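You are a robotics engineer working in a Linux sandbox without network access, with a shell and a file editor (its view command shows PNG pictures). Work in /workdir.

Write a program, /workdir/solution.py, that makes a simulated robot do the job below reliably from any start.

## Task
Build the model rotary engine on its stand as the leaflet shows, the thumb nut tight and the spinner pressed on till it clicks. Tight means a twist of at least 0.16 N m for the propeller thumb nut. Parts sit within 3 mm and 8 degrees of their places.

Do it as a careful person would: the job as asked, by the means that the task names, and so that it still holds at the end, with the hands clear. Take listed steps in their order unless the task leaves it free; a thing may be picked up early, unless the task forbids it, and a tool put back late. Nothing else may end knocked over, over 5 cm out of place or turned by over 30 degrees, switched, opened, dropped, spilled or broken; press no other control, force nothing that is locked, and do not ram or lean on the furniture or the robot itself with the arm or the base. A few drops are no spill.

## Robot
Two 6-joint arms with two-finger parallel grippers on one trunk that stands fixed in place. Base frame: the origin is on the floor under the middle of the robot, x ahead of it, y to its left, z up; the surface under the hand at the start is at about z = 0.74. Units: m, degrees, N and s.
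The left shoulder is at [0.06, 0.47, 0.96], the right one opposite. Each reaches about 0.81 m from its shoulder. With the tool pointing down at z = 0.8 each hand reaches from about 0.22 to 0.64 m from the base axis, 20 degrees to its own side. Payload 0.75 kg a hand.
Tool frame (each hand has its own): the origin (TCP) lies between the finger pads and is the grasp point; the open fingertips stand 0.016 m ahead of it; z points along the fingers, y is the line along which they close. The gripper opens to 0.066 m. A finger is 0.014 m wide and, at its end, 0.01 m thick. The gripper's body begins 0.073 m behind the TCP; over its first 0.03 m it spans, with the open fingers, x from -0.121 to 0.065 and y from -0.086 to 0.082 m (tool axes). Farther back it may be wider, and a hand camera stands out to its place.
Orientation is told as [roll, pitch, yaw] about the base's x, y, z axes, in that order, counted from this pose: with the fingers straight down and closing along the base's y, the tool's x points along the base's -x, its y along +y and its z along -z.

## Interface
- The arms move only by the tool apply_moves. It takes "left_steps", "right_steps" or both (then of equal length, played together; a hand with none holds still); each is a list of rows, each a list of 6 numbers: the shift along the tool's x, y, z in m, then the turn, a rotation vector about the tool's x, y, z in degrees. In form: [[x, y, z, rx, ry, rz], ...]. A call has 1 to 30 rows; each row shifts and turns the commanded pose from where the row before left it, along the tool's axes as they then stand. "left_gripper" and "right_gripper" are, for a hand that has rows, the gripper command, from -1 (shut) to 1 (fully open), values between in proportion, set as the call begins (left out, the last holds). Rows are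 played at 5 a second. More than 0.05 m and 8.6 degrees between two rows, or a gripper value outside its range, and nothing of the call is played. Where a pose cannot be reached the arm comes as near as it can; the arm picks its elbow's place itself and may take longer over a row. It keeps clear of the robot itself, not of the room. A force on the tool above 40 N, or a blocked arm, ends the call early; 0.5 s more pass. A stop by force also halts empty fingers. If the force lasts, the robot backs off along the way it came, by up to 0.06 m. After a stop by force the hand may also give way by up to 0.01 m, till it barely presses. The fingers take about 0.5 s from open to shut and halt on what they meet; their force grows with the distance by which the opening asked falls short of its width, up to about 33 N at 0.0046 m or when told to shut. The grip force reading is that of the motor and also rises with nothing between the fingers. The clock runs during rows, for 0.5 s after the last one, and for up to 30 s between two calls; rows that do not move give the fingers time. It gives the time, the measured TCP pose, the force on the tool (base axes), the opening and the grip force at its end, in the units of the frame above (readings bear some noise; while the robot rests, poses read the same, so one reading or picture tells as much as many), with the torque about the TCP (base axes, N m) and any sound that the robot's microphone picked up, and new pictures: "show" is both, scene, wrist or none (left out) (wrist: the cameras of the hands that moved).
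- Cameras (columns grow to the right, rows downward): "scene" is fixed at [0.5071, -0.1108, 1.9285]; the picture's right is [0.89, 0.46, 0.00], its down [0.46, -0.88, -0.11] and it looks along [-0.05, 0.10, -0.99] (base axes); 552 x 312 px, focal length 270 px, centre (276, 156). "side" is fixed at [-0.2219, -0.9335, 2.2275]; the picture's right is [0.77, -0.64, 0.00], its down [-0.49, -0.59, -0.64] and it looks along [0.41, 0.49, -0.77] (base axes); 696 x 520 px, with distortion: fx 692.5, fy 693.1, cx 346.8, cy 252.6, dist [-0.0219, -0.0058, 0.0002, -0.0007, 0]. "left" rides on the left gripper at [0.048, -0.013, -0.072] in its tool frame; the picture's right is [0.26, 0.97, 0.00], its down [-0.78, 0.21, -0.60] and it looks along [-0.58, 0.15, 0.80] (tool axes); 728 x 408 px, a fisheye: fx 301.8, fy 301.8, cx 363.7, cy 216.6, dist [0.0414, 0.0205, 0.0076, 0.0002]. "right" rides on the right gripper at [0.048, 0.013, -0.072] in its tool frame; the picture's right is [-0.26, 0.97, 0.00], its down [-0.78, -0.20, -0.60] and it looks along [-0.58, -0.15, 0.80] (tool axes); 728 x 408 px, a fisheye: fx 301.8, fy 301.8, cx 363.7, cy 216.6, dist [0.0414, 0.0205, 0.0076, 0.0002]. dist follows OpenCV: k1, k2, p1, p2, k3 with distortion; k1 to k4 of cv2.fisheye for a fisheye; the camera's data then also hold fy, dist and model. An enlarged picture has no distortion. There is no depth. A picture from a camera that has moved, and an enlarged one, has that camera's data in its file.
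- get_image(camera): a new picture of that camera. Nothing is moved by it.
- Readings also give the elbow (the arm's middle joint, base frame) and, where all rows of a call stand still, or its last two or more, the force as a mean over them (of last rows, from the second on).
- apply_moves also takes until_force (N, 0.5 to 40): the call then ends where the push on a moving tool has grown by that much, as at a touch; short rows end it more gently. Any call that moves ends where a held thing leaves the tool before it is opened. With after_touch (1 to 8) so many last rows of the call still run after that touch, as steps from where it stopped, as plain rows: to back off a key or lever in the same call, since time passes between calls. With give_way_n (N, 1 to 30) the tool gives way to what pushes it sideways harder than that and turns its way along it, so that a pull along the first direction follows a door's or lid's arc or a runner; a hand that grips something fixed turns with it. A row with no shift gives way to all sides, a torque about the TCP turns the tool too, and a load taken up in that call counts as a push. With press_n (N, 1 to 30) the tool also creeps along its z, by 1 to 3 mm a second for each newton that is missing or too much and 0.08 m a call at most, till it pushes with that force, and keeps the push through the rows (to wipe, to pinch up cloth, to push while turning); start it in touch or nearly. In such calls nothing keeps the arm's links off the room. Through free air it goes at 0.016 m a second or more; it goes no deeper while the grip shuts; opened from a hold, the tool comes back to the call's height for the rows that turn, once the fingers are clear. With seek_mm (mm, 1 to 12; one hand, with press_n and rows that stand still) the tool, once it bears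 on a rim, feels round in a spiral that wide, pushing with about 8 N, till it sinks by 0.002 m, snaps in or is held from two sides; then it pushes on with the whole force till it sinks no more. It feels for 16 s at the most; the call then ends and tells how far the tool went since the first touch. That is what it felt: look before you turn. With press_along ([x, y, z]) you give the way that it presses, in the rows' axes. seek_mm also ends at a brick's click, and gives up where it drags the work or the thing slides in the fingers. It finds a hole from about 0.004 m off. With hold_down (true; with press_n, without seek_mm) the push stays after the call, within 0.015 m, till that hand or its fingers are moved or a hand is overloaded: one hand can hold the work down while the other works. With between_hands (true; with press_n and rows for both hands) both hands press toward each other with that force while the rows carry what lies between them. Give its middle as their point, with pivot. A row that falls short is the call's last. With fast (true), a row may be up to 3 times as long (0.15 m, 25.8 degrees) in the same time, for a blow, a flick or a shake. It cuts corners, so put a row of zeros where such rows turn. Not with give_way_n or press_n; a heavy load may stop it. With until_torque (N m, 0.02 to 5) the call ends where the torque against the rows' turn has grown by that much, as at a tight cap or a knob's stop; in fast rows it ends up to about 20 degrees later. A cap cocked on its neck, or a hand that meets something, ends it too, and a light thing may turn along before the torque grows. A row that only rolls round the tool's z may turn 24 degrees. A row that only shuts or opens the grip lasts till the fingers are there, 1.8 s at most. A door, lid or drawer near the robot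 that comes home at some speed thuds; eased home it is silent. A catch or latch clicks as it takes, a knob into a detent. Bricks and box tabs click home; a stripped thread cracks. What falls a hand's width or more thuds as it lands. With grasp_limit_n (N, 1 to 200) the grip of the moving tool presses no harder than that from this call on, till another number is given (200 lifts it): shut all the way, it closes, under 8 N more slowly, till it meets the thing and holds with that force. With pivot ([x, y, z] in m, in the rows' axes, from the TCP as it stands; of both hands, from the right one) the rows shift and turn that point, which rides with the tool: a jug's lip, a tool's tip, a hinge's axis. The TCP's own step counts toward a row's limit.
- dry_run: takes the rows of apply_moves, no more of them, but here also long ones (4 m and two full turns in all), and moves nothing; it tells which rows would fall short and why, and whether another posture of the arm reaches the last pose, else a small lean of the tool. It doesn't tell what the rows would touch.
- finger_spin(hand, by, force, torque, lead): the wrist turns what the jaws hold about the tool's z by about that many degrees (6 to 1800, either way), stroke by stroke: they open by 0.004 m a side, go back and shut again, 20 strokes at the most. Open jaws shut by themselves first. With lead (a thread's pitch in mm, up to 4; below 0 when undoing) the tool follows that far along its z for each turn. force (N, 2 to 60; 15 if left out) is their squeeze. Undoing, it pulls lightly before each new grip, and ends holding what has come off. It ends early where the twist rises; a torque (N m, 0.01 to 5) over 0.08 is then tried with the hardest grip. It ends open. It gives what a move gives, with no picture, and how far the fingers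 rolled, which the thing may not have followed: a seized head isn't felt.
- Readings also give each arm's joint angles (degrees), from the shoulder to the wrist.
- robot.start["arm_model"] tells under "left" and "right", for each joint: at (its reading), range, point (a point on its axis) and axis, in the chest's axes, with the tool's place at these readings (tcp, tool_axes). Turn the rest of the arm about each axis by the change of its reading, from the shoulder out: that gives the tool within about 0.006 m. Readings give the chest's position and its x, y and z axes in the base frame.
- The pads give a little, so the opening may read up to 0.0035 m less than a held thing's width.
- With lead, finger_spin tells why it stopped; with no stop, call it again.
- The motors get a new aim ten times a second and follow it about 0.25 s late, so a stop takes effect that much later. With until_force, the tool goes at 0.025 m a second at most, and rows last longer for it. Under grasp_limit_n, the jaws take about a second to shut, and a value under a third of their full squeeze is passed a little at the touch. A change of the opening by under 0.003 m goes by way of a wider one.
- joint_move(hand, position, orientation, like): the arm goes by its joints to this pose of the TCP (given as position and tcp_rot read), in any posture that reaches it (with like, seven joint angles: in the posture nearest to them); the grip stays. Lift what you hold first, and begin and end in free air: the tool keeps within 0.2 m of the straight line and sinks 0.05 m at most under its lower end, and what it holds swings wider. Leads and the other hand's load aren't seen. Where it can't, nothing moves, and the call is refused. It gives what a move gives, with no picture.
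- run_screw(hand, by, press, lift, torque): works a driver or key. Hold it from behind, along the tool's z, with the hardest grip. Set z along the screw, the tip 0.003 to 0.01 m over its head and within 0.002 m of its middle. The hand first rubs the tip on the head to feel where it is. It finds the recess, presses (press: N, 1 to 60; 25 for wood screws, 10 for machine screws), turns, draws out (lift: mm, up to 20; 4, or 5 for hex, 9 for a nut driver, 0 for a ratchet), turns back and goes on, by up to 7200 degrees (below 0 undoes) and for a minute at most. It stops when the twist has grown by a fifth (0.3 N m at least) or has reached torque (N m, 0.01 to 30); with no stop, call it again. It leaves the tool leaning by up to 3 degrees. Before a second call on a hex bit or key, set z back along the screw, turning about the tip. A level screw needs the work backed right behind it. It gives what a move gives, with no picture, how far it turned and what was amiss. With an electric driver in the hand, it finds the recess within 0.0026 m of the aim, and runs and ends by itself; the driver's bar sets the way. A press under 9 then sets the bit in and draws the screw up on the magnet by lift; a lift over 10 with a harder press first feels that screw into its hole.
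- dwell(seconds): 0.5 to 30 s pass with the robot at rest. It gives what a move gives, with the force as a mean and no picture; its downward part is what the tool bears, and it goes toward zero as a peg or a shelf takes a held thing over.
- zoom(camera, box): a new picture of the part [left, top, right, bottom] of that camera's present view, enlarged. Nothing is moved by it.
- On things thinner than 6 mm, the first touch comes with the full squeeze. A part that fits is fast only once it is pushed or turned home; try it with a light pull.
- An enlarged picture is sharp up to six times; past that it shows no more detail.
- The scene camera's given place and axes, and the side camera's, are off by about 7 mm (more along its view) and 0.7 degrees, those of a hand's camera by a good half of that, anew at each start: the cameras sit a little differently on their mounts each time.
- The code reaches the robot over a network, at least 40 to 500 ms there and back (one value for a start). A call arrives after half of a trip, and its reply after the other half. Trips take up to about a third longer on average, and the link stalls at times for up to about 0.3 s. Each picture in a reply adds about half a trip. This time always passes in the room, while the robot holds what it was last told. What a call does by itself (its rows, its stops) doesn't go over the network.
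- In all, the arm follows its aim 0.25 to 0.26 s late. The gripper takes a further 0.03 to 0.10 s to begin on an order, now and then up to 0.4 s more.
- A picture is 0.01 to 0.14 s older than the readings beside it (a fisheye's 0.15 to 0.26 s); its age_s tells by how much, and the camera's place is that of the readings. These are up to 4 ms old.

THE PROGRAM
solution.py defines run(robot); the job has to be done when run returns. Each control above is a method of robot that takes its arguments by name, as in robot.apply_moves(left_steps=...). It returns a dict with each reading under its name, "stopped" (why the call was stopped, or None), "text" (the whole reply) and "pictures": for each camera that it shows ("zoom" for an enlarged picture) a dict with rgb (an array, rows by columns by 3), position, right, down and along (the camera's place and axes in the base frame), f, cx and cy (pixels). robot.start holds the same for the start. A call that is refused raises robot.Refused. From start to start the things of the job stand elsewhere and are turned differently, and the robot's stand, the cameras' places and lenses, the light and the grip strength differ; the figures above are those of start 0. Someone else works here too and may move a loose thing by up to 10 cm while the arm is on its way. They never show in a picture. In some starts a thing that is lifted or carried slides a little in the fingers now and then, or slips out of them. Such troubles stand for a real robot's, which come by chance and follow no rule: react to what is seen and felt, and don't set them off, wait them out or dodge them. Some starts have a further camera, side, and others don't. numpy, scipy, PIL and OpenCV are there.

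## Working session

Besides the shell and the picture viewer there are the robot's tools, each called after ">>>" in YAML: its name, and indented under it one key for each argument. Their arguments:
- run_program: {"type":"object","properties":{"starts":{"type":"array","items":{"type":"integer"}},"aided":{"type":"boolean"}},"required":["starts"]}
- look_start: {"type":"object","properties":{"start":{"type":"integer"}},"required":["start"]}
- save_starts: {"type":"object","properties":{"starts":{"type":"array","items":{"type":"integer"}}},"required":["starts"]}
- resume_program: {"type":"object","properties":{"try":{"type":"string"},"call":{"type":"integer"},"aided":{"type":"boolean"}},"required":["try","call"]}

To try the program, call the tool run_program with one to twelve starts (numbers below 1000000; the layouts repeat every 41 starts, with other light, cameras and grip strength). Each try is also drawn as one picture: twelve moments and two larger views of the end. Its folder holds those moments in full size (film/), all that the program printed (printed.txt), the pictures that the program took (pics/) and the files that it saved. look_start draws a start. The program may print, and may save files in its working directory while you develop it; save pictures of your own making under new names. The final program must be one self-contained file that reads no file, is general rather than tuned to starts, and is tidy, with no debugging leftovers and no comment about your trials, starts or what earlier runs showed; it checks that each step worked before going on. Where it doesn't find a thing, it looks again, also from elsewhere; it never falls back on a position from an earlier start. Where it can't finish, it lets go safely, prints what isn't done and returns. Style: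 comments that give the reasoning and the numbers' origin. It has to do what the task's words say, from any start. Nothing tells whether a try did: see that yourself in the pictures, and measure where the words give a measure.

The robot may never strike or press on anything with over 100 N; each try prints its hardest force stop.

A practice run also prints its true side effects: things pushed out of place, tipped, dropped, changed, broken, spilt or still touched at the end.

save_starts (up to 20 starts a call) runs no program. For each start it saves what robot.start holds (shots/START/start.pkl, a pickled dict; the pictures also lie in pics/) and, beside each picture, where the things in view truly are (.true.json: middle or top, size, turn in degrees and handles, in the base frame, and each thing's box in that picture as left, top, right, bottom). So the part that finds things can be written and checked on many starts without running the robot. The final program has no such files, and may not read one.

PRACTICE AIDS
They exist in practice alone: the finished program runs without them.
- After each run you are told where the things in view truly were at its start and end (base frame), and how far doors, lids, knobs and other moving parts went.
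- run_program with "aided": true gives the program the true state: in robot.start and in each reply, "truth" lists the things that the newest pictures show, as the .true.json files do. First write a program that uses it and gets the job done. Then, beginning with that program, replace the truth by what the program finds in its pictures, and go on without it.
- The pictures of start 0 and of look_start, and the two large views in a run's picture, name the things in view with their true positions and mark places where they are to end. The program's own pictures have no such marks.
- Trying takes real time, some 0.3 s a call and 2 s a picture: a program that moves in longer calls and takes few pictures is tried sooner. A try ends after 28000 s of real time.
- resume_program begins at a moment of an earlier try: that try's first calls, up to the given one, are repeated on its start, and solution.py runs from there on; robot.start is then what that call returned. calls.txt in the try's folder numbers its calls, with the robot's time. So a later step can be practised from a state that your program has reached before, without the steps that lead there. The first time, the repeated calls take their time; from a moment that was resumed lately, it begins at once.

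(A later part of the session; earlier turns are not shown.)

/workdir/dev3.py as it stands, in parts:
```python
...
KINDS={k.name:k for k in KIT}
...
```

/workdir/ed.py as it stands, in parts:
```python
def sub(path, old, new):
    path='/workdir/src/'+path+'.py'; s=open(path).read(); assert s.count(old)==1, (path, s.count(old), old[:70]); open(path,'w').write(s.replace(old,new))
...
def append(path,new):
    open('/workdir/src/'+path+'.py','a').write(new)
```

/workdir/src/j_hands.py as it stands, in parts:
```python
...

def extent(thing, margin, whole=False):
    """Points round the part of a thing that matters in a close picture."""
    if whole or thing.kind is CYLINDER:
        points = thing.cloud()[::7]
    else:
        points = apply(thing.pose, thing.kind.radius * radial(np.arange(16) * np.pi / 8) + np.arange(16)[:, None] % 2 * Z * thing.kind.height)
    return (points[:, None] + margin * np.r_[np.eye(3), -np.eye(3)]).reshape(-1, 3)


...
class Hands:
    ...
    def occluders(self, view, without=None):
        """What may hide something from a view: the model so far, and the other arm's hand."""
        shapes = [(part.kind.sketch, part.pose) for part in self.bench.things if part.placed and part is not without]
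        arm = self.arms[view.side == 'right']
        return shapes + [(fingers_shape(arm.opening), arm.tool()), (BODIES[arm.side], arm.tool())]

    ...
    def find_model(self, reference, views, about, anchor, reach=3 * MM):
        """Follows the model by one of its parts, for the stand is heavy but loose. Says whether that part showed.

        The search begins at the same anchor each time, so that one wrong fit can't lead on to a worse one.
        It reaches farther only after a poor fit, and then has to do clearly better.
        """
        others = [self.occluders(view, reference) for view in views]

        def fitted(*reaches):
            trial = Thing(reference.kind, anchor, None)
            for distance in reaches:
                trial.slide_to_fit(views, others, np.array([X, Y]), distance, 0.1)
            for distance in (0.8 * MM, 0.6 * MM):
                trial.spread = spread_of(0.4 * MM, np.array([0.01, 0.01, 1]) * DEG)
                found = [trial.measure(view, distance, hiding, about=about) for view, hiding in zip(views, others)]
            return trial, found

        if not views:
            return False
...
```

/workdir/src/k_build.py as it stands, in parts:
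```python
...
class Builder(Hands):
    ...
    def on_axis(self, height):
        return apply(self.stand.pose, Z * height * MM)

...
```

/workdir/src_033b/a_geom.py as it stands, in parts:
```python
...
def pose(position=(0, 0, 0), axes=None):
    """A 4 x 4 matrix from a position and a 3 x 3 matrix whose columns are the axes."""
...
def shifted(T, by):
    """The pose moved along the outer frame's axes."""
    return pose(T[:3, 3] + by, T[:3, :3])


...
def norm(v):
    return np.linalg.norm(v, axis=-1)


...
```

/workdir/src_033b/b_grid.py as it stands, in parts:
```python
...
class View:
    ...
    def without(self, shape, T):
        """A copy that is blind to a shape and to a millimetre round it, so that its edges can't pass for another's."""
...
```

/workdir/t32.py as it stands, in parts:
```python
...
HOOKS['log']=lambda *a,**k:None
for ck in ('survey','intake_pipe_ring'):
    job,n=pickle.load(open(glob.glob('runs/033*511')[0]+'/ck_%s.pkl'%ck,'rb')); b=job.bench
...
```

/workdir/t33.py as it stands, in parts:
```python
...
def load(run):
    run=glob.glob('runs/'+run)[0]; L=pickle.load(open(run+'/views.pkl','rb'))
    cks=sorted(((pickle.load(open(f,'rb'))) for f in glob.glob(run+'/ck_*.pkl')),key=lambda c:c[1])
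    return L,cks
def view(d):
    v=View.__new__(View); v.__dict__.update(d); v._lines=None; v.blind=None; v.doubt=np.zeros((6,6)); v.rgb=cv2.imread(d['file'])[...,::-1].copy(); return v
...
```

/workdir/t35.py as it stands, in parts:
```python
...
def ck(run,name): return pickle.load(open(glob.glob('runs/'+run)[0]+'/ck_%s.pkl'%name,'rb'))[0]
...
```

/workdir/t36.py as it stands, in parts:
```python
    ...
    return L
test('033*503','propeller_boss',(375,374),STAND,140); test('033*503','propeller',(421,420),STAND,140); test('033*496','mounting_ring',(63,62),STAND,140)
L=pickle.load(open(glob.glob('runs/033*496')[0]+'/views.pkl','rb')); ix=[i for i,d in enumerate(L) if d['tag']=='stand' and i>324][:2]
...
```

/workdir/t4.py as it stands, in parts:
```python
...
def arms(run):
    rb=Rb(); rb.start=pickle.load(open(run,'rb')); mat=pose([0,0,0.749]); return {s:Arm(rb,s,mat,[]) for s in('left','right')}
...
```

```bash
cd /workdir && cat src/k_build.py
```

```text
from j_hands import *

# ---------------------------------------------------------------- building the engine

SEATED = 1.8 * MM       # well within the 3 mm that are asked for
# A slot leaves 0.4 mm a side and has no chamfer, and a collar that lands on the crankcase tips the cylinder.
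# So the flange comes down this many millimetres too far out, and feels its way in with the collar against the face.
STAND_OFF = 1.1
ZIGZAG = [(-0.6, 0), (-0.6, 1.2), (-0.6, -1.2), (0.3, 0), (-1.1, 0.6), (-0.3, -1.7), (-0.4, 1.7), (-1, -0.5)]       # outward, sideways
Pending = collections.namedtuple('Pending', 'thing on_reference reference rise')


class Builder(Hands):

    def __init__(self, robot):
        super().__init__(robot)
        self.slots = None       # the order in which the crankcase's slots are filled
        self.pending = None     # the part that has been brought to the model, but isn't known to be seated yet

    def on_axis(self, height):
        return apply(self.stand.pose, Z * height * MM)

    def above(self, T):
        """How far the held thing is above a pose."""
        return self.carried().pose[2, 3] - T[2, 3]

    def look_at_grip(self):
        return self.find_grip([self.holder.zoom_on(extent(self.carried(), 10 * MM))])

    # ---- into a slot or onto the shaft

    def line_up(self, at, reference, focus, anchor, within):
        """Holds the thing just above its way in, measuring and correcting till the pictures agree.

        at gives the thing's pose at a height above that, by the model's place as last seen.
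        """
        arm, before, unseen = self.holder, None, 0
        for _ in range(5):
            seen = self.relate(reference, focus, anchor)
            unseen += not seen
            if unseen > 2:
                raise Trouble('the %s and the %s do not show together' % (self.held.kind.name, reference.kind.name))
            if not seen and unseen == 1:      # another look, before the hand goes nearer to what it hasn't seen
                continue
            T = self.tool_for(at(4))
            arm.settle(T, within, 2 * MM, 0.8 * DEG)
            self.check(arm)
            log(' over', gap(at(0), self.carried().pose) / U, seen, level=1)  #dev
            if seen and before is not None and norm(gap(before, T) / np.r_[[1 * MM] * 3, [1.5 * DEG] * 3]) < 1:
                return
            before = T

    def enter(self, at, end, reference, focus, depth, doubt):
        """Lowers the held thing so many millimetres into its way in to an end pose, and makes sure that it went.

        What lands on a rim either holds the hand up or tips between the fingers, which only a picture tells.
        The other hand's camera is unsure along its line of sight, by doubt, so further tries vary the aim that way.
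        """
        arm, anchor, kind = self.holder, reference.pose, self.held.kind
        sight = unit((self.other(arm).camera()[:3, 3] - focus.mean(0)) * [1, 1, 0])
        self.take_bearings(arm)
        for tries, aside in enumerate(np.array([0, 1, -1, 0, 2, -2])[:, None] * doubt * sight):
            def aim(height, outward=STAND_OFF * (kind is CYLINDER), sideways=0.0):
                return shifted(at(height) @ pose(np.array([outward, sideways, 0]) * MM), aside)

            self.line_up(aim, reference, focus, anchor, 0.45 * MM)
            self.guide = at(0)
            if kind is CYLINDER:
                arm.sink(self.tool_for(aim(-1)), 2.4 * MM, 0.7 * MM)
                arm.stir(self.tool_for(aim(-3, 1.4 * STAND_OFF)),
                         [self.tool_for(aim(-3, outward, sideways * (-1) ** tries)) for outward, sideways in ZIGZAG], 4 * MM)
            arm.sink(self.tool_for(aim(-depth, 0)), (0.4 * depth + 0.8) * MM, 0.7 * MM, free=(depth + 1.2) * MM)
            self.check(arm)
            felt = gap(at(0), self.carried().pose) / U  #dev
            self.look_at_grip()
            log(' entry', felt[:3], 'seen', gap(at(0), self.carried().pose) / U)  #dev
            if self.above(at(0)) < -0.55 * depth * MM:
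                return
            arm.follow(arm.line(self.tool_for(at(8)), 4 * MM) or [arm.q], still=2)
            T = self.tool_for(end)
            if arm.solve(T, 0) is None or Space(self.bench, arm, [self.held]).hand(T, opening_for(kind)) < -2 * MM:
                raise Trouble('the %s has shifted too far in the fingers' % kind.name)
        raise Trouble('the %s does not find its way in' % kind.name)

    def slide_down(self, T):
        """Takes the held thing down what guides it to a pose, and rocks it a little where it sticks."""
        arm = self.holder
        for _ in range(3):
            stalls = 0
            while self.above(T) > 0.7 * MM and stalls < 3:
                left = self.above(T)
                # A push that is held back must not turn sideways, or friction wedges the part on its guide.
                push = -Z * (0.5 + min(left / (8 * MM), 1.5) + 1.5 * stalls)
                low = shifted(T, Z * max(left - (2 if stalls else 7) * MM, 0))
                rocks = np.array([[1, 0, 2], [0, 1, -2], [-1, 0, 2], [0, -1, -2]] * bool(stalls) + [[0, 0, 0]]) * 0.8 * DEG * stalls
                arm.follow([arm.toward(self.tool_for(nudged(low, np.r_[0, 0, 0, rock])), arm.q) for rock in rocks.repeat(2, 0)], push=push)
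                self.check(arm)
                stalls = stalls + 1 if left - self.above(T) < 0.3 * min(left, 8 * MM) else 0
                log('   slide', gap(T, self.carried().pose) / U, stalls, level=1)  #dev
            self.look_at_grip()
            log(' down', gap(T, self.carried().pose) / U)  #dev
            if self.above(T) < SEATED:
                return

    def thread(self, goal, depth=8, reference=None):
        """Threads the held disc onto the shaft, or the mounting ring onto the rods. Returns the goal's pose.

        reference is the part that shows where the shaft is, if that is not the stand itself.
        """
        arm, kind, on_stand = self.holder, self.held.kind, inv(self.stand.pose) @ goal.pose
        entry = ROD_TOP if kind is RING else SHAFT_TOP

        def at(height):
            return self.stand.pose @ pose(Z * (entry + height) * MM, on_stand[:3, :3])

        self.go(arm, self.tool_for(at(SHAFT_TOP + 14 - entry)))
        self.pending = Pending(self.held, pose(Z * kind.seat, on_stand[:3, :3]), self.stand, SHAFT_TOP * MM - kind.seat)
        focus = np.array([self.on_axis(entry - drop) for drop in range(0, 32, 2)])
        self.watch(arm, focus, [self.tool_for(at(4)), self.tool_for(goal.pose)], kind.sketch)
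        if kind is RING:
            self.guide = at(0)
            arm.follow(arm.line(self.tool_for(at(14)), 8 * MM) or [arm.q], learn=True, still=2)
        self.enter(at, goal.pose, reference or self.stand, focus, depth, 1 * MM)
        return self.stand.pose @ on_stand

    def bring_disc(self, kind):
        goal = self.fetch(kind, next(iter(self.bench.loose(kind)), None), seats_on_shaft(self.bench, kind))
        T = self.thread(goal)
        self.slide_down(T)
        self.let_go(shifted(T, Z * (kind.seat - T[2, 3])))

    def best_cylinder(self, goal):
        """The loose cylinder that is easiest to bring to a slot, as far as is known."""
        loose, best = self.bench.loose(CYLINDER), None
        for thing in loose:
            move = choose(self.bench, self.arms, thing, [goal], limit=best[0] - 0.3 if best else 8)
            best = (move.cost, thing) if move and move.cost < (best[0] if best else 8) else best
        if best:
            return best[1]
        wanted = choose(self.bench, self.arms, Thing(CYLINDER, pose(Z), None), [goal], picking=False)
        return min(loose, key=lambda thing: norm(thing.middle - (wanted.arm.shoulder if wanted else 0)), default=None)

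    def bring_cylinder(self, slot):
        case = self.bench.all(CRANKCASE)[0]
        goal = slot_goal(case, slot)
        self.fetch(CYLINDER, self.best_cylinder(goal), [goal])
        arm = self.holder

        def at(height):     # the slots are 16 mm deep
            return shifted(slot_pose(case.pose, slot), (16 + height) * MM * Z)

        self.go(arm, self.tool_for(at(12)))
        self.pending = Pending(self.held, slot_pose(np.eye(4), slot), case, 18 * MM)
        flange = apply(at(0), np.array([[x, y, z] for x in (-1, 6) for y in (-7, 0, 7) for z in (-7, 2, 12)]) * MM)
        self.watch(arm, flange, [self.tool_for(at(4)), self.tool_for(at(-16))])
        self.enter(at, at(-16), case, extent(case, 2 * MM), 4, 0.25 * MM)
        self.slide_down(at(-16))
        self.let_go(at(-16))

    # ---- making sure

    def find_placed(self, at_once):
        """Looks for the pending part at its seat or somewhat above, and notes it there if it shows.

        at_once begins with the cameras where they are.
        """
        thing, reference, rise = self.pending.thing, self.pending.reference, self.pending.rise
        seat, fit = self.seat(), Thing(thing.kind, thing.pose, None)
        about = reference.middle if thing.kind is CYLINDER else self.on_axis(SHAFT_TOP - 10)
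        points = np.concatenate([extent(Thing(thing.kind, shifted(seat, Z * up), None), 8 * MM) for up in (0, rise)] + [[about + Z * 15 * MM]])
        for near in (True, False)[not at_once:]:
            views = [arm.zoom_on(points) for arm in self.arms] if near else self.look_round(points)
            for view in views:
                self.align(view, reference, about, [(thing.kind.sketch, seat)])
            others, fits = [self.occluders(view, thing) for view in views], []
            for up in np.arange(0, rise + 3 * MM, 6 * MM) if views else ():
                fit = Thing(thing.kind, shifted(seat, Z * up), None)
                fit.slide_to_fit(views, others, Z[None], 3 * MM)
                fits.append((fit.seen(views, width=0.7 * MM, others=others) + 0.05 * (up == 0), up, fit))
            if fits:
                fit = max(fits)[2]
                for reach in (2 * MM, 1 * MM):
                    fit.spread = spread_of(0.7 * MM, np.array([1.5, 1.5, 2]) * DEG)
                    shares = [fit.measure(view, reach, hiding) for view, hiding in zip(views, others)]
                log(' placed', gap(seat, fit.pose) / U, np.array(shares))  #dev
                for view in views: show('placed', view, fit)  #dev
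                height = fit.pose[2, 3] - seat[2, 3]
                # It takes better evidence to grasp a part again than to leave it be.
                if max(shares) > 0.42 and (height < SEATED or not near or min(shares) > 0.42):
                    thing.pose, thing.placed = fit.pose if height > SEATED else seat, True
                    return

    def seat(self):
        return self.pending.reference.pose @ self.pending.on_reference

    def seat_again(self):
        """Takes hold of a part that has stuck on its way down, and slides it on."""
        thing, seat = self.pending.thing, self.seat()
        goals = [Goal(shifted(seat, Z * slide * MM), slide / 2, 0) for slide in (0, 4, 8, 16, 28)
                 if slide * MM < thing.pose[2, 3] - seat[2, 3] - 1 * MM]
        move = choose(self.bench, self.arms, thing, goals)
        if move is None:
            raise Trouble('the %s has stuck where no hand can take it' % thing.kind.name)
        self.grasp(move.arm, thing, move.grasp)
        self.guide = seat
        self.look_at_grip()
        self.slide_down(move.goal.pose)
        self.let_go(seat)

    def deliver(self, bring, *arguments):
        """Brings a part to the model, unless an earlier try or a slip has left it there. Returns the part."""
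        if self.pending:
            self.find_placed(False)
        if not (self.pending and self.pending.thing.placed):
            self.pending = None
            bring(*arguments)
            self.find_placed(True)
            if not self.pending.thing.placed:
                raise Trouble('the %s is not on the model' % self.pending.thing.kind.name)
        return self.pending.thing

    def fit(self, bring, *arguments):
        """Brings a part to the model and sees to it that it is seated."""
        thing = self.deliver(bring, *arguments)
        for tries in itertools.count():
            if thing.pose[2, 3] - self.seat()[2, 3] < SEATED:
                break
            if tries == 2:
                raise Trouble('the %s does not go down to its seat' % thing.kind.name)
            self.seat_again()
            self.find_placed(False)
        self.pending = None

    def attempt(self, step, *arguments):
        """Does a step, and after a mishap begins it anew."""
        self.bench.setbacks, self.bench.reserved = 0, np.zeros((0, 3))
        for mishaps in itertools.count():
            try:
                if mishaps:
                    self.pending = None if self.holder and not self.slipped() else self.pending
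                    self.recover()
                    self.find_stand()
                return step(*arguments)
            except (Trouble, self.robot.Refused) as trouble:
                log('TROUBLE', trouble)  #dev
                self.bench.setbacks += 1
                if mishaps == 8:
                    raise
```

```bash
cd /workdir && cat src/l_top.py; grep -n "class View" -A62 src/b_grid.py
```

```text
from k_build import *

# ---------------------------------------------------------------- the thumb nut and the spinner

THREAD_TOP, PITCH = 135 * MM, 1.25 * MM     # where the nut meets the thread, and how far a turn takes it
NUT_OPENING = 44 * MM
TIGHT = 0.24            # N m: half as much again as is asked, yet within what the weakest grip can hold
LIGHT_GRIP = 12         # N: slips at about 0.15 N m, so that a quick stroke can't overtighten

Swing = collections.namedtuple('Swing', 'arm grasp yaws')


class Finisher(Builder):
    """The shaft is beyond the reach of an upright hand, so a slanting hand swings round the nut, stroke by stroke."""

    def centred(self, height, yaw=0.0):
        return pose(self.stand.pose[:3, 3] * [1, 1, 0] + Z * height, turn(Z * yaw))

    def best_swing(self):
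        """The hand, the grasp and the falling yaws that give the longest strokes, high or low on the thread."""
        options, yaws = [], np.arange(220, -221, -5) * DEG
        for arm, pitch, flip in itertools.product(self.arms, np.arange(0, 51, 5) * DEG, (0, np.pi)):
            grasp = gripping(np.array([9 * np.sin(pitch), 0, 4 + 5 * np.sin(pitch)]) * MM, turn(-Y * pitch) @ HAND_DOWN @ turn(Z * flip))
            poses = np.array([[self.centred(height, yaw) @ grasp for yaw in yaws] for height in (NUT.seat, SHAFT_TOP * MM)])
            good = np.all(arm.strain(poses) < 3, 0)
            good[1:] &= np.abs(np.diff(arm.rough(poses), axis=1)).max((0, 2)) < 12 * DEG
            space = Space(self.bench, arm, self.bench.all(NUT))
            good[good] = [space.hand(T, NUT_OPENING) > 1.5 * MM for T in poses[0][good]]
            run = max((list(run) for ok, run in itertools.groupby(range(len(yaws)), good.__getitem__) if ok), key=len, default=[])
            spare = max(len(run) - 29, 0) // 2
            options.append(Swing(arm, grasp, yaws[run[spare:len(run) - spare]]))
        best = max(options, key=lambda swing: len(swing.yaws))
        if len(best.yaws) < 6:
            raise Trouble('no hand can turn the thumb nut')
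        return best

    def height_of(self, thing, arm, low, high):
        """How high a part sits on the shaft, by one hand's camera; None if it doesn't show."""
        view = arm.zoom_on(np.concatenate([extent(Thing(thing.kind, self.centred(height), None), 10 * MM) for height in (low, high)]))
        hiding = self.occluders(view, thing)
        fit = Thing(thing.kind, self.centred((low + high) / 2), None)
        across = unit(np.cross(Z, view.pose[:3, 3] - fit.middle))
        fit.slide_to_fit([view], [hiding], np.array([Z, across]), max((high - low) / 2, 4 * MM))
        fit.spread = spread_of(0.5 * MM, 0.5 * DEG)
        share = fit.measure(view, 1 * MM, hiding)
        log('  height', thing.kind.name, (fit.pose[:3, 3] - self.stand.pose[:3, 3]) / MM, '%.2f' % share, level=1); show('h', view, fit)  #dev
        return fit.pose[2, 3] if share > 0.45 else None

    def bring_nut(self):
        goals = [Goal(self.centred(THREAD_TOP, yaw), 0, 30 * MM) for yaw in np.arange(0, 360, 10) * DEG]
        T = self.thread(self.fetch(NUT, next(iter(self.bench.loose(NUT)), None), goals), 6)
        self.slide_down(T)
        self.let_go(T)

    def stroke(self, nut, swing, yaws, grip, torque, most=np.inf):
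        """Takes hold of the nut and turns it through some yaws, or till the twist has grown by a torque.

        With most, it goes a few degrees at a time, and also ends where the twist reads more than that.
        Returns the angle turned, and the twist last read, which counts as infinite if it stopped the turn.
        """
        arm, start = swing.arm, self.centred(nut.pose[2, 3], yaws[0]) @ swing.grasp

        def path(angles, lift=0.0):
            return [arm.toward(T, arm.rough(T)) for T in (self.centred(nut.pose[2, 3] + lift, yaw) @ swing.grasp for yaw in angles)]

        def yaw_now():
            return np.mean(swing.yaws) + wrap(heading(arm.tool() @ inv(swing.grasp)) - np.mean(swing.yaws))

        arm.follow(path(np.linspace(yaw_now(), yaws[0], int(abs(yaws[0] - yaw_now()) / (8 * DEG)) + 2)[1:], 4 * MM), still=1)
        if not arm.settle(start, 1.2 * MM, 1.5 * MM, 2 * DEG):
            arm.jump(arm.aim)       # a stop may have left the commanded pose elsewhere than it is reckoned
            arm.settle(start, 1.2 * MM, 1.5 * MM, 2 * DEG)
        self.check(arm)
        before = gap(self.centred(nut.pose[2, 3], yaws[0]), arm.tool() @ inv(swing.grasp)) / U  #dev
        arm.send([], opening=0, still=4, grasp_limit_n=grip)
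        width, tw = arm.opening, []  #dev
        rows = 4 if most < np.inf else len(yaws)
        for first in range(1, len(yaws), rows) if arm.opening > 2 * NUT.radius - 4.5 * MM else ():
            # Till the thread has caught, the nut needs a little push.
            arm.follow(path(yaws[first:first + rows]), push=-Z * (0.5 + self.bench.setbacks) * (nut.pose[2, 3] > THREAD_TOP - PITCH),
                       until_torque=torque)
            tw.append(arm.twist)  #dev
            if arm.stopped or arm.twist > most:
                break
        turned, twist = yaws[0] - yaw_now(), np.inf if 'torque' in (arm.stopped or '') else arm.twist
        log(' stroke %.0f' % (turned / DEG), twist, tw, 'op %.1f %.1f' % (width / MM, arm.opening / MM), before[:3], gap(self.centred(nut.pose[2, 3], yaw_now()), arm.tool() @ inv(swing.grasp))[:3] / MM, 'h %.2f' % (nut.pose[2, 3] / MM))  #dev
        held = arm.opening > 2 * NUT.radius - 5 * MM and (twist == np.inf or not arm.stopped)
        arm.follow([arm.q], opening=NUT_OPENING, still=2, grasp_limit_n=200)
        if not held:
            raise Trouble('the fingers lose the thumb nut')
        return turned, twist

    def follow_nut(self, nut, arm):
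        """Measures the nut's height with the watching camera, and its place with the working hand's."""
        height = self.height_of(nut, self.other(arm), nut.pose[2, 3] - 5 * MM, nut.pose[2, 3] + 3 * MM)
        nut.pose = self.centred(height or nut.pose[2, 3])
        self.find_model(nut, [arm.zoom_on(extent(nut, 12 * MM))], nut.middle, nut.pose, 5 * MM)
        return height

    def fit_nut(self):
        nut = self.deliver(self.bring_nut)
        swing = self.best_swing()
        arm, yaws = swing.arm, swing.yaws
        log('swing', arm.side, swing.grasp[:3, 2], yaws[[0, -1]] / DEG)  #dev
        poses = [self.centred(nut.pose[2, 3], yaw) @ swing.grasp for yaw in np.linspace(yaws[0], yaws[-1], 7)]
        self.go(arm, shifted(poses[0], 30 * MM * way_out(poses[0])), NUT_OPENING)
        self.watch(arm, extent(nut, 1 * MM), poses[::-1])
        self.take_bearings(arm)
        self.follow_nut(nut, arm)
        # Quick, light strokes till the nut is within a turn of its seat.
        free, turned, start = [], 0, nut.pose[2, 3]
        while nut.pose[2, 3] > NUT.seat + PITCH:
            angle, twist = self.stroke(nut, swing, np.linspace(yaws[0], yaws[-1], int((yaws[0] - yaws[-1]) / (7 * DEG)) + 2), LIGHT_GRIP, 0.1)
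            nut.pose, turned = shifted(nut.pose, -Z * PITCH * angle / (2 * np.pi)), turned + max(angle, 30 * DEG)
            free += [twist] * int(0 < twist < 0.2)
            self.follow_nut(nut, arm)
            if start - nut.pose[2, 3] < PITCH * (turned / (4 * np.pi) - 1):
                raise Trouble('the thumb nut does not run down the thread')
        # Slow, firm strokes till two in a row are stopped by the twist; the second must hardly turn.
        firm, stops = yaws[max(len(yaws) // 2 - 5, 0)] - np.arange(0, min(51 * DEG, yaws[0] - yaws[-1]), 2 * DEG), 0
        most = np.median(free + [0.11]) + TIGHT - 0.03      # the joints' friction shows in the reading of a free turn as well
        for _ in range(24):
            angle, twist = self.stroke(nut, swing, firm, 200, TIGHT, most)
            stops = stops + 1 if twist > most else 0
            self.follow_nut(nut, arm)
            if stops > 1 and angle < 25 * DEG and nut.pose[2, 3] < NUT.seat + SEATED:
                break
        else:
            raise Trouble('the thumb nut does not get tight')
        self.probe(nut, swing, firm)  #dev
        self.shift(arm, 35 * MM * way_out(arm.tool()))
        self.pending = None

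    def probe(self, *_): pass  #dev

    def clicked(self):
        """The spinner snaps as it goes home, and pops if it comes off again."""
        return [sound for sound in self.sounds if sound in ('snap', 'click', 'pop')][-1:] in (['snap'], ['click'])

    def press_spinner(self, T):
        """Presses the held spinner on, gently at first, and opens the fingers before they can draw it off again."""
        arm = self.holder
        for force in (1, 2, 3, 4, 6, 8, 11):
            if self.clicked():
                break
            arm.follow([arm.toward(self.tool_for(shifted(T, Z * max(self.above(T) - 2 * MM, 0))), arm.q)], push=-force * Z, still=2)
            log(' press', force, gap(T, self.carried().pose) / U)  #dev
            self.check(arm)
        arm.send([], opening=opening_for(SPINNER), still=3)
        self.let_go(T)

    def bring_spinner(self):
        goals = [Goal(self.centred(SPINNER.seat, yaw), 0, 24 * MM) for yaw in np.arange(0, 360, 10) * DEG]
        goal = self.fetch(SPINNER, next(iter(self.bench.loose(SPINNER)), None), goals)
        self.sounds.clear()
        self.press_spinner(self.thread(goal, 4, self.bench.all(NUT)[0]))

    def fit_spinner(self):
        spinner = self.deliver(self.bring_spinner)
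        if not self.clicked():
            move = choose(self.bench, self.arms, spinner, [Goal(self.seat(), 0, 0)])
            if move is None:
                raise Trouble('no hand can press the spinner on')
            self.grasp(move.arm, spinner, move.grasp)
            self.guide = shifted(self.seat(), Z * (SHAFT_TOP * MM - SPINNER.seat))
            self.press_spinner(self.seat())
            self.find_placed(False)
        if not self.clicked() or spinner.pose[2, 3] > SPINNER.seat + 3 * MM:
            raise Trouble('the spinner does not click on')
        self.pending = None

    # ---- the whole job

    def fit_cylinder(self, number):
        self.slots = self.slots or slot_order(self.bench, self.arms, self.bench.all(CRANKCASE)[0])
        self.fit(self.bring_cylinder, self.slots[number])

    def steps(self):
        """The leaflet's steps in their order, by name."""
        def discs(*kinds):
            return {kind.name: functools.partial(self.fit, self.bring_disc, kind) for kind in kinds}

        return {'room round the stand': self.clear_site, **discs(RING, INTAKE, CRANKCASE),
                **{'cylinder %d' % (n + 1): functools.partial(self.fit_cylinder, n) for n in range(9)},
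                **discs(COVER, PUSH_RODS, BOSS, PROPELLER, WASHER), NUT.name: self.fit_nut, SPINNER.name: self.fit_spinner}

    def stand_back(self):
        """Ends with both hands empty and away from the model, whatever went before."""
        for step in ([self.recover] * 2 + [self.lay_down_here] if self.holder else []) + [self.park]:
            try:
                step()
            except (Trouble, self.robot.Refused) as trouble:
                print('While standing back:', trouble)

    def lay_down_here(self):
        """The last resort for a held thing: it is lowered till it touches something, and let go."""
        if self.holder:
            self.holder.sink(shifted(self.holder.tool(), -Z * self.carried().cloud()[:, 2].min()))
            self.let_go(self.carried().pose)

    def park(self):
        for arm in sorted(self.arms, key=lambda arm: -arm.tool()[2, 3]) if self.bench else ():
            self.travel(arm, arm.solve(self.parking(arm)))


def run(robot):
    job = Finisher(robot)
    left = job.steps()
    try:
        job.survey_twice()
        save(job, 'survey')  #dev
        for name, step in list(left.items()):
            log('STEP', name)  #dev
            job.attempt(step)
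            del left[name]
            save(job, name.replace(' ', '_'))  #dev
        print('The engine is built.')
    except (Trouble, robot.Refused) as trouble:
        print('Stopped, because %s. Not done: %s.' % (trouble, ', '.join(left)))
    finally:
        job.stand_back()
8:class View:
9-    """An enlarged picture: a pinhole camera without distortion."""
10-
11-    def __init__(self, picture):
12-        self.rgb = picture['rgb']
13-        self.f, self.centre = picture['f'], np.array([picture['cx'], picture['cy']]) - 0.5
14-        self.size = np.array(self.rgb.shape[1::-1])
15-        self.read = camera_pose(picture)
16-        self.doubt = np.zeros((6, 6))       # how unsure its place is, where that matters
17-        self.blind = None                   # pixels that are not to be looked at
18-        self._lines = None
19-
20-    def project(self, points):
21-        return points[..., :2] / np.maximum(points[..., 2:], 1e-3) * self.f + self.centre
22-
23-    def rays(self, pixels):
24-        pixels = np.asarray(pixels, float)
25-        return np.concatenate([(pixels - self.centre) / self.f, np.ones_like(pixels[..., :1])], -1)
26-
27-    def inside(self, pixels, margin=0):
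28-        within = np.all((pixels >= margin) & (pixels <= self.size - 1 - margin), -1)
29-        if self.blind is not None:
30-            column, row = np.moveaxis(np.clip(pixels, 0, self.size - 1).astype(int), -1, 0)
31-            within &= ~self.blind[row, column]
32-        return within
33-
34-    def without(self, shape, T):
35-        """A copy that is blind to a shape and to a millimetre round it, so that its edges can't pass for another's."""
36-        T, mask = inv(self.pose) @ T, np.zeros(self.rgb.shape[:2], np.uint8)
37-        for *_, corners in shape.solids:
38-            pixels = np.clip(self.project(apply(T, corners)), -9000, 9000).astype(np.int32)
39-            cv2.fillConvexPoly(mask, cv2.convexHull(pixels), 1)
40-        other = copy.copy(self)
41-        other.blind = cv2.distanceTransform(1 - mask, cv2.DIST_L2, 3) < 2 + 0.8 * MM * self.f / norm(T[:3, 3])
42-        return other
43-
44-    @functools.lru_cache(maxsize=10)
45-    def slopes(self, level):
46-        """Each colour's slope along columns and rows, and the brightness, in the picture halved so many times."""
47-        small = cv2.resize(self.rgb.astype(np.float32), None, fx=0.5 ** level, fy=0.5 ** level, interpolation=cv2.INTER_AREA)
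48-        small = cv2.GaussianBlur(small, (0, 0), 0.7 if level else 1.0)
49-        slopes = [cv2.Sobel(small, -1, i, 1 - i, scale=1 / 8) for i in (1, 0)]
50-        for slope in slopes if self.blind is not None else ():
51-            slope[cv2.resize(self.blind.astype(np.uint8), small.shape[1::-1], interpolation=cv2.INTER_NEAREST) > 0] = 0
52-        return [np.int16(64 * field) for field in (*slopes, small.mean(2) + 40)]      # only their ratios count
53-
54-    def slopes_at(self, level, grid):
55-        return [cv2.remap(field, grid.astype(np.float32), None, cv2.INTER_LINEAR).astype(np.float32) for field in self.slopes(level)]
56-
57-    def grid_lines(self, distance):
58-        """Points on the mat's pale lines, each as its ray and the normal of the plane through the line."""
59-        if self._lines is None:
60-            # Work at a scale where a line (under 1 mm wide) is about two pixels wide.
61-            shrink = min(1.0, 2400 * distance / self.f)
62-            small = cv2.resize(self.rgb, None, fx=shrink, fy=shrink, interpolation=cv2.INTER_AREA)
63-            light = np.log(cv2.GaussianBlur(small.astype(np.float32).mean(2), (0, 0), 1.3) + 8)
64-            gx, gy = (cv2.Sobel(light, -1, i, 1 - i, scale=1 / 8) for i in (1, 0))
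65-            xx, xy, yy = (cv2.Sobel(light, -1, i, 2 - i, scale=1 / 4) for i in (2, 1, 0))
66-            bend = (xx + yy) / 2 - np.hypot((xx - yy) / 2, xy)
67-            across = np.arctan2(2 * xy, xx - yy) / 2 + np.pi / 2
68-            nx, ny = np.cos(across), np.sin(across)
69-            offset = -(gx * nx + gy * ny) / np.minimum(bend, -1e-6)
70-            mat = cv2.erode(is_mat(cv2.blur(small, (3, 3))).astype(np.uint8), np.ones((7, 7), np.uint8)) > 0
```

```bash
cd /workdir && cat ed.py | head -30; python3 t36.py 2>&1 | grep -v slid; python3 - <<'E'
from ed import *
sub('b_grid','''    @functools.lru_cache(maxsize=10)
    def slopes(''','''    def coarser(self, point, pixel):
        """A copy whose pixels are no finer than this at a point."""
        shrink, other = min(norm(point - self.pose[:3, 3]) / (self.f * pixel), 1.0), copy.copy(self)
        other.rgb = cv2.resize(self.rgb, None, fx=shrink, fy=shrink, interpolation=cv2.INTER_AREA)
        other.f, other.centre, other.size = self.f * shrink, (self.centre + 0.5) * shrink - 0.5, np.array(other.rgb.shape[1::-1])
        if self.blind is not None:
            other.blind = cv2.resize(self.blind.astype(np.float32), other.rgb.shape[1::-1], interpolation=cv2.INTER_AREA) > 0.3
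        return other

    @functools.lru_cache(maxsize=10)
    def slopes(''')
sub('j_hands','''        others = [self.occluders(view, reference) for view in views]

        def fitted(*reaches):''','''        others = [self.occluders(view, reference) for view in views]
        if reference.kind is STAND:     # seen sharply, the thread makes the shaft's outline jagged
            views = [view.coarser(about, COARSE) for view in views]

        def fitted(*reaches):''')
sub('j_hands','def extent(','COARSE = 0.38 * MM\n\n\ndef extent(')
E
echo; python3 t36.py 2>&1 | grep -v slid
```

```text
def sub(path, old, new):
    path='/workdir/src/'+path+'.py'; s=open(path).read(); assert s.count(old)==1, (path, s.count(old), old[:70]); open(path,'w').write(s.replace(old,new))
def func(path, name, new):
    """replace a whole def (method or function) by name; new='' deletes"""
    import re
    path='/workdir/src/'+path+'.py'; L=open(path).read().split('\n')
    i=[k for k,l in enumerate(L) if re.match(r'\s*def %s\('%name,l)]; assert len(i)==1,(name,i); i=i[0]
    ind=len(L[i])-len(L[i].lstrip()); j=i+1
    while j<len(L) and (not L[j].strip() or len(L[j])-len(L[j].lstrip())>ind): j+=1
    while not L[j-1].strip(): j-=1
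    L[i:j]=new.strip('\n').split('\n') if new else []
    open(path,'w').write('\n'.join(L))
def append(path,new):
    open('/workdir/src/'+path+'.py','a').write(new)
None 2.9750711917877197
  model [-0.84 -0.03 -0.33 -0.  ] [0.   0.31]
033*503 (375, 374) False 0.6s
  model [-0.2  -0.71 -0.27 -0.01] [0.   0.31]
033*503 (421, 420) False 0.7s
  model [-3.29  4.75  0.    0.  ] [0.67 0.52]
033*496 (63, 62) True 0.4s
  model [-10.67 -23.76   0.57   2.31] [0.62 0.49]
033*496 [329, 330] True 2.2s

None 3.518108606338501
  model [-1.22  0.07  0.17  0.  ] [0.   0.78]
033*503 (375, 374) True 0.5s
  model [-0.23  0.65 -0.1  -0.  ] [0.  0.6]
033*503 (421, 420) True 0.4s
  model [-4.87  4.28  0.    0.  ] [0.81 0.76]
033*496 (63, 62) True 0.2s
  model [-10.73 -23.75   0.54   3.24] [0.65 0.51]
033*496 [329, 330] True 1.6s
```

```bash
cd /workdir && cat t35.py; cat > t38.py <<'E'
from t35 import *
from t33 import view
import j_hands
rec=[]
HOOKS['log']=lambda *a,**k:rec.append(a) if a[0]=='  model' else None
for run in ('033*503','033*506','033*509','033*514'):
    L=pickle.load(open(glob.glob('runs/'+run)[0]+'/views.pkl','rb'))
    ix=[i for i,d in enumerate(L) if d['tag']=='relate' and d['things'][1][0]==STAND.name]
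    seen=set()
    for a,b in zip(ix[::2],ix[1::2]):
        n,T=L[a]['things'][0]
        if (n,0) in seen and (n,1) in seen: continue
        seen.add((n,1) if (n,0) in seen else (n,0))
        order=['survey','mounting_ring','intake_pipe_ring']
        cks=sorted(glob.glob(glob.glob('runs/'+run)[0]+'/ck_*.pkl'),key=lambda f:pickle.load(open(f,'rb'))[1]) if 'cks' not in dir() or last!=run else cks; last=run
        names=[f.split('ck_')[1][:-4] for f in cks]
        k=names.index(n.replace(' ','_'))-1 if n.replace(' ','_') in names else len(names)-1
        out=[]
        for c in (1e-6,0.3,0.38):
            j_hands.COARSE=c*MM
            job=ck(run,names[k]); vs=[view(L[b]),view(L[a])]
            for v in vs: job.arms[v.side=='left'].q=v.q; job.arms[v.side=='left'].opening=v.opening
            vs=[v.without(KINDS[n].sketch,T) for v in vs]
            r=job.bench.all(STAND)[0]; P=L[a]['things'][1][1]; d=P[:3,3]-r.pose[:3,3]
            for t in job.bench.things:
                if t.placed: t.pose=shifted(t.pose,d)
            job.find_model(r,vs,job.on_axis(105 if n==RING.name else 135),r.pose); out.append('%5.1f %5.1f (%.2f %.2f)'%(*rec[-1][1][:2],*rec[-1][2]))
        print(run[4:],n[:10].ljust(10),' | '.join(out))
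E
timeout 550 python3 t38.py 2>&1 | tail -70
```

```text
from dev3 import *
HOOKS['log']=lambda *a,**k:None
def ck(run,name): return pickle.load(open(glob.glob('runs/'+run)[0]+'/ck_%s.pkl'%name,'rb'))[0]
def desc(m): return m and '%.1f %s z %s at %s roll %.0f'%(m.cost,m.arm.side,np.round(m.grasp[:3,2],2),np.round(m.goal.pose[:3,3]/MM),roll_of(m.goal.pose)/DEG)
if __name__=='__main__':
  for s in (492,493,494,496,497,503,506,509,511,514,531):
    job=ck('033*%d'%s,'survey'); b=job.bench; t0=time.time()
    o=[t for t in b.loose() if t.kind not in (RING,INTAKE)]
    a=[t for t in o if b.overshadowed(t.cloud())]; c=[t for t in o if t not in a and shut_in(b,job.arms,t)]
    print(s,len(a),[(t.kind.name[:12],*np.round((t.middle-b.stand.middle)[:2]/MM).astype(int).tolist()) for t in c],'%.1fs'%(time.time()-t0),flush=True)
    for t in a+c:
        t0=time.time(); m=choose(b,job.arms,t,spots(b,t)); print('    ',t.kind.name,np.round(t.middle/MM),desc(m),m and shut_in(b,job.arms,Thing(t.kind,m.goal.pose,None)),'%.1fs'%(time.time()-t0))
  job=ck('033*506','cylinder_3'); b=job.bench
  for t in b.loose(CYLINDER):
    t0=time.time(); print(np.round(t.middle/MM),desc(choose(b,job.arms,t,[slot_goal(b.all(CRANKCASE)[0],job.slots[3])])),'%.1fs'%(time.time()-t0))
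503 mounting r  -0.0  -0.0 (0.68 0.63) |  -0.0   0.0 (0.72 0.67) |  -0.0  -0.1 (0.72 0.65)
503 mounting r  -0.0  -0.0 (0.67 0.71) |  -0.0  -0.1 (0.75 0.70) |  -0.0  -0.1 (0.73 0.70)
503 intake pip   0.0  -0.0 (0.72 0.29) |   0.1  -0.0 (0.86 0.57) |   0.2  -0.0 (0.86 0.52)
503 intake pip   0.0   0.0 (0.73 0.35) |   0.2   0.1 (0.79 0.71) |   0.2   0.2 (0.83 0.76)
503 crankcase   -0.0   0.0 (0.62 0.45) |  -0.0   0.0 (0.59 0.59) |  -0.0   0.0 (0.58 0.65)
503 crankcase    0.0  -0.0 (0.67 0.54) |  -0.1   0.1 (0.67 0.75) |  -0.1   0.1 (0.65 0.81)
503 crankcase    0.0  -0.0 (0.58 0.44) |   0.2   0.0 (0.68 0.59) |   0.3  -0.0 (0.67 0.60)
503 crankcase    0.0  -0.0 (0.56 0.47) |   0.2   0.0 (0.56 0.65) |   0.3   0.0 (0.55 0.63)
503 push rod r  -0.0   0.0 (0.72 0.42) |  -0.0   0.1 (0.78 0.67) |  -0.0   0.1 (0.73 0.67)
503 push rod r   0.0   0.0 (0.76 0.51) |  -0.0   0.1 (0.71 0.76) |  -1.1  -0.1 (0.78 0.78)
503 propeller    0.7  -0.5 (0.34 0.28) |   0.9  -0.4 (0.58 0.58) |   0.9  -0.5 (0.52 0.59)
503 propeller    0.7  -0.4 (0.31 0.34) |   1.5   1.7 (0.57 0.72) |   1.5   1.7 (0.61 0.71)
503 propeller   -0.6  -0.0 (0.45 0.24) |  -0.6   0.1 (0.00 0.48) |  -0.5  -1.5 (0.38 0.59)
503 propeller   -0.5   0.4 (0.00 0.29) |  -0.2  -1.0 (0.00 0.56) |  -0.5  -0.6 (0.00 0.65)
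503 washer       0.0  -0.0 (0.96 0.19) |  -0.3  -0.1 (0.96 0.37) |   1.0  -0.5 (0.97 0.52)
503 washer       0.3   0.8 (0.00 0.25) |   1.2  -0.0 (0.00 0.65) |   1.2  -0.1 (0.00 0.61)
506 mounting r   0.0  -0.0 (0.63 0.66) |   0.2   0.1 (0.64 0.75) |   0.1   0.1 (0.67 0.74)
506 mounting r   0.1  -0.0 (0.66 0.68) |   0.1   0.1 (0.69 0.77) |   0.1   0.1 (0.70 0.76)
506 intake pip   0.0   0.0 (0.77 0.31) |  -0.0   0.1 (0.78 0.56) |  -0.1   0.1 (0.75 0.58)
506 intake pip  -0.0  -0.0 (0.81 0.41) |   0.1   0.1 (0.84 0.60) |   0.1   0.1 (0.81 0.66)
506 crankcase    0.0   0.0 (0.69 0.56) |  -0.0   0.0 (0.70 0.62) |  -0.1  -0.0 (0.70 0.61)
506 crankcase    0.0   0.0 (0.73 0.58) |  -0.0  -0.0 (0.76 0.56) |  -0.1  -0.0 (0.74 0.60)
509 mounting r   0.1   0.0 (0.68 0.55) |   0.1   0.0 (0.72 0.66) |   0.2   0.0 (0.73 0.70)
509 mounting r   0.1   0.1 (0.67 0.63) |   0.1  -0.1 (0.72 0.74) |   0.1  -0.0 (0.74 0.74)
509 intake pip  -0.0   0.0 (0.81 0.46) |  -0.0   0.1 (0.75 0.69) |  -0.0   0.2 (0.71 0.70)
509 intake pip  -0.0   0.0 (0.89 0.53) |  -0.1   0.1 (0.82 0.79) |  -0.1   0.2 (0.78 0.78)
509 crankcase   -0.0  -0.0 (0.74 0.60) |   0.0   0.0 (0.75 0.67) |   0.1   0.1 (0.75 0.68)
509 crankcase    0.0   0.0 (0.76 0.57) |   0.0   0.0 (0.75 0.64) |   0.1   0.0 (0.74 0.64)
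509 crankcase   -0.0  -0.0 (0.60 0.54) |   0.0   0.0 (0.63 0.63) |   0.1   0.0 (0.63 0.64)
509 crankcase   -0.0  -0.0 (0.59 0.62) |   0.0   0.0 (0.61 0.69) |   0.0   0.1 (0.60 0.70)
509 push rod r   0.0  -0.0 (0.90 0.47) |   0.0   0.0 (0.92 0.65) |   0.0   0.1 (0.92 0.62)
509 push rod r  -0.0   0.0 (0.94 0.53) |   0.1   0.1 (0.93 0.73) |   0.1   0.1 (0.93 0.71)
509 propeller   -0.0  -0.0 (0.78 0.48) |  -0.1  -0.1 (0.75 0.63) |  -0.0  -0.0 (0.77 0.60)
509 propeller   -0.0  -0.0 (0.79 0.48) |   0.0   0.0 (0.80 0.63) |   0.0   0.0 (0.77 0.64)
509 propeller    0.5  -0.2 (0.00 0.48) |   0.3  -0.1 (0.00 0.65) |  -0.0  -0.0 (0.00 0.75)
509 propeller   -0.3   0.1 (0.00 0.60) |   0.3  -0.2 (0.00 0.92) |   0.6  -0.3 (0.00 0.94)
509 washer       0.0   0.0 (0.77 0.34) |  -0.1  -0.0 (0.80 0.63) |  -0.1  -0.0 (0.77 0.66)
509 washer      -0.0  -0.0 (0.87 0.44) |  -0.0  -0.0 (0.80 0.62) |  -0.0  -0.0 (0.80 0.61)
509 thumb nut    0.0   0.0 (0.80 0.34) |  -0.0   0.0 (0.76 0.59) |  -0.4   1.1 (0.68 0.52)
509 thumb nut    0.0   0.0 (0.82 0.43) |   0.0   0.0 (0.81 0.60) |  -0.4   1.1 (0.72 0.54)
514 mounting r  -0.0   0.0 (0.67 0.56) |   0.0   0.2 (0.71 0.68) |  -0.1  -0.2 (0.70 0.67)
514 mounting r   0.0  -0.0 (0.70 0.65) |   0.1   0.0 (0.73 0.77) |   0.0  -0.0 (0.74 0.75)
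514 intake pip   0.0   0.1 (0.26 0.38) |   0.5   0.2 (0.79 0.46) |   0.5   0.1 (0.83 0.48)
514 intake pip  -0.0   0.0 (0.70 0.37) |   0.2  -0.2 (0.76 0.51) |   0.3  -0.2 (0.78 0.50)
514 crankcase    0.0  -0.0 (0.64 0.66) |   0.1  -0.1 (0.66 0.85) |   0.1  -0.1 (0.73 0.86)
514 crankcase    0.0   0.0 (0.64 0.73) |   0.1  -0.0 (0.67 0.86) |   0.1  -0.0 (0.69 0.85)
514 crankcase    0.0   0.0 (0.65 0.51) |   0.1   0.1 (0.63 0.54) |   0.2   0.0 (0.64 0.58)
514 crankcase    0.0   0.0 (0.63 0.55) |   0.1   0.0 (0.63 0.58) |   0.1  -0.0 (0.60 0.63)
514 push rod r   0.0   0.0 (0.87 0.41) |   0.0   0.0 (0.87 0.67) |   0.1   0.1 (0.86 0.63)
514 push rod r   0.0   0.0 (0.85 0.44) |   0.1   0.1 (0.84 0.60) |   0.1   0.1 (0.81 0.63)
514 propeller   -0.0  -0.0 (0.84 0.32) |   0.0  -0.0 (0.87 0.42) |  -0.2  -0.1 (0.85 0.57)
514 propeller   -0.0  -0.0 (0.82 0.37) |   0.1   0.0 (0.85 0.47) |   0.0   0.0 (0.81 0.48)
514 propeller   -0.0  -0.0 (0.83 0.34) |   0.1   0.1 (0.83 0.43) |   0.0   0.0 (0.77 0.43)
514 propeller    0.0   0.0 (0.84 0.46) |  -0.1  -0.1 (0.81 0.74) |  -0.2  -0.1 (0.78 0.75)
514 washer       0.0  -0.0 (0.82 0.19) |   0.1   0.0 (0.72 0.47) |   0.1   0.0 (0.68 0.52)
514 washer      -0.0  -0.0 (0.87 0.31) |   0.1   0.0 (0.75 0.69) |   0.0   0.0 (0.71 0.66)
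514 thumb nut    0.0  -0.0 (0.80 0.29) |  -0.2  -0.2 (0.66 0.54) |  -0.1  -0.1 (0.61 0.57)
514 thumb nut   -0.4  -0.3 (0.80 0.36) |  -0.0  -0.0 (0.71 0.47) |   0.3  -1.1 (0.67 0.47)
```

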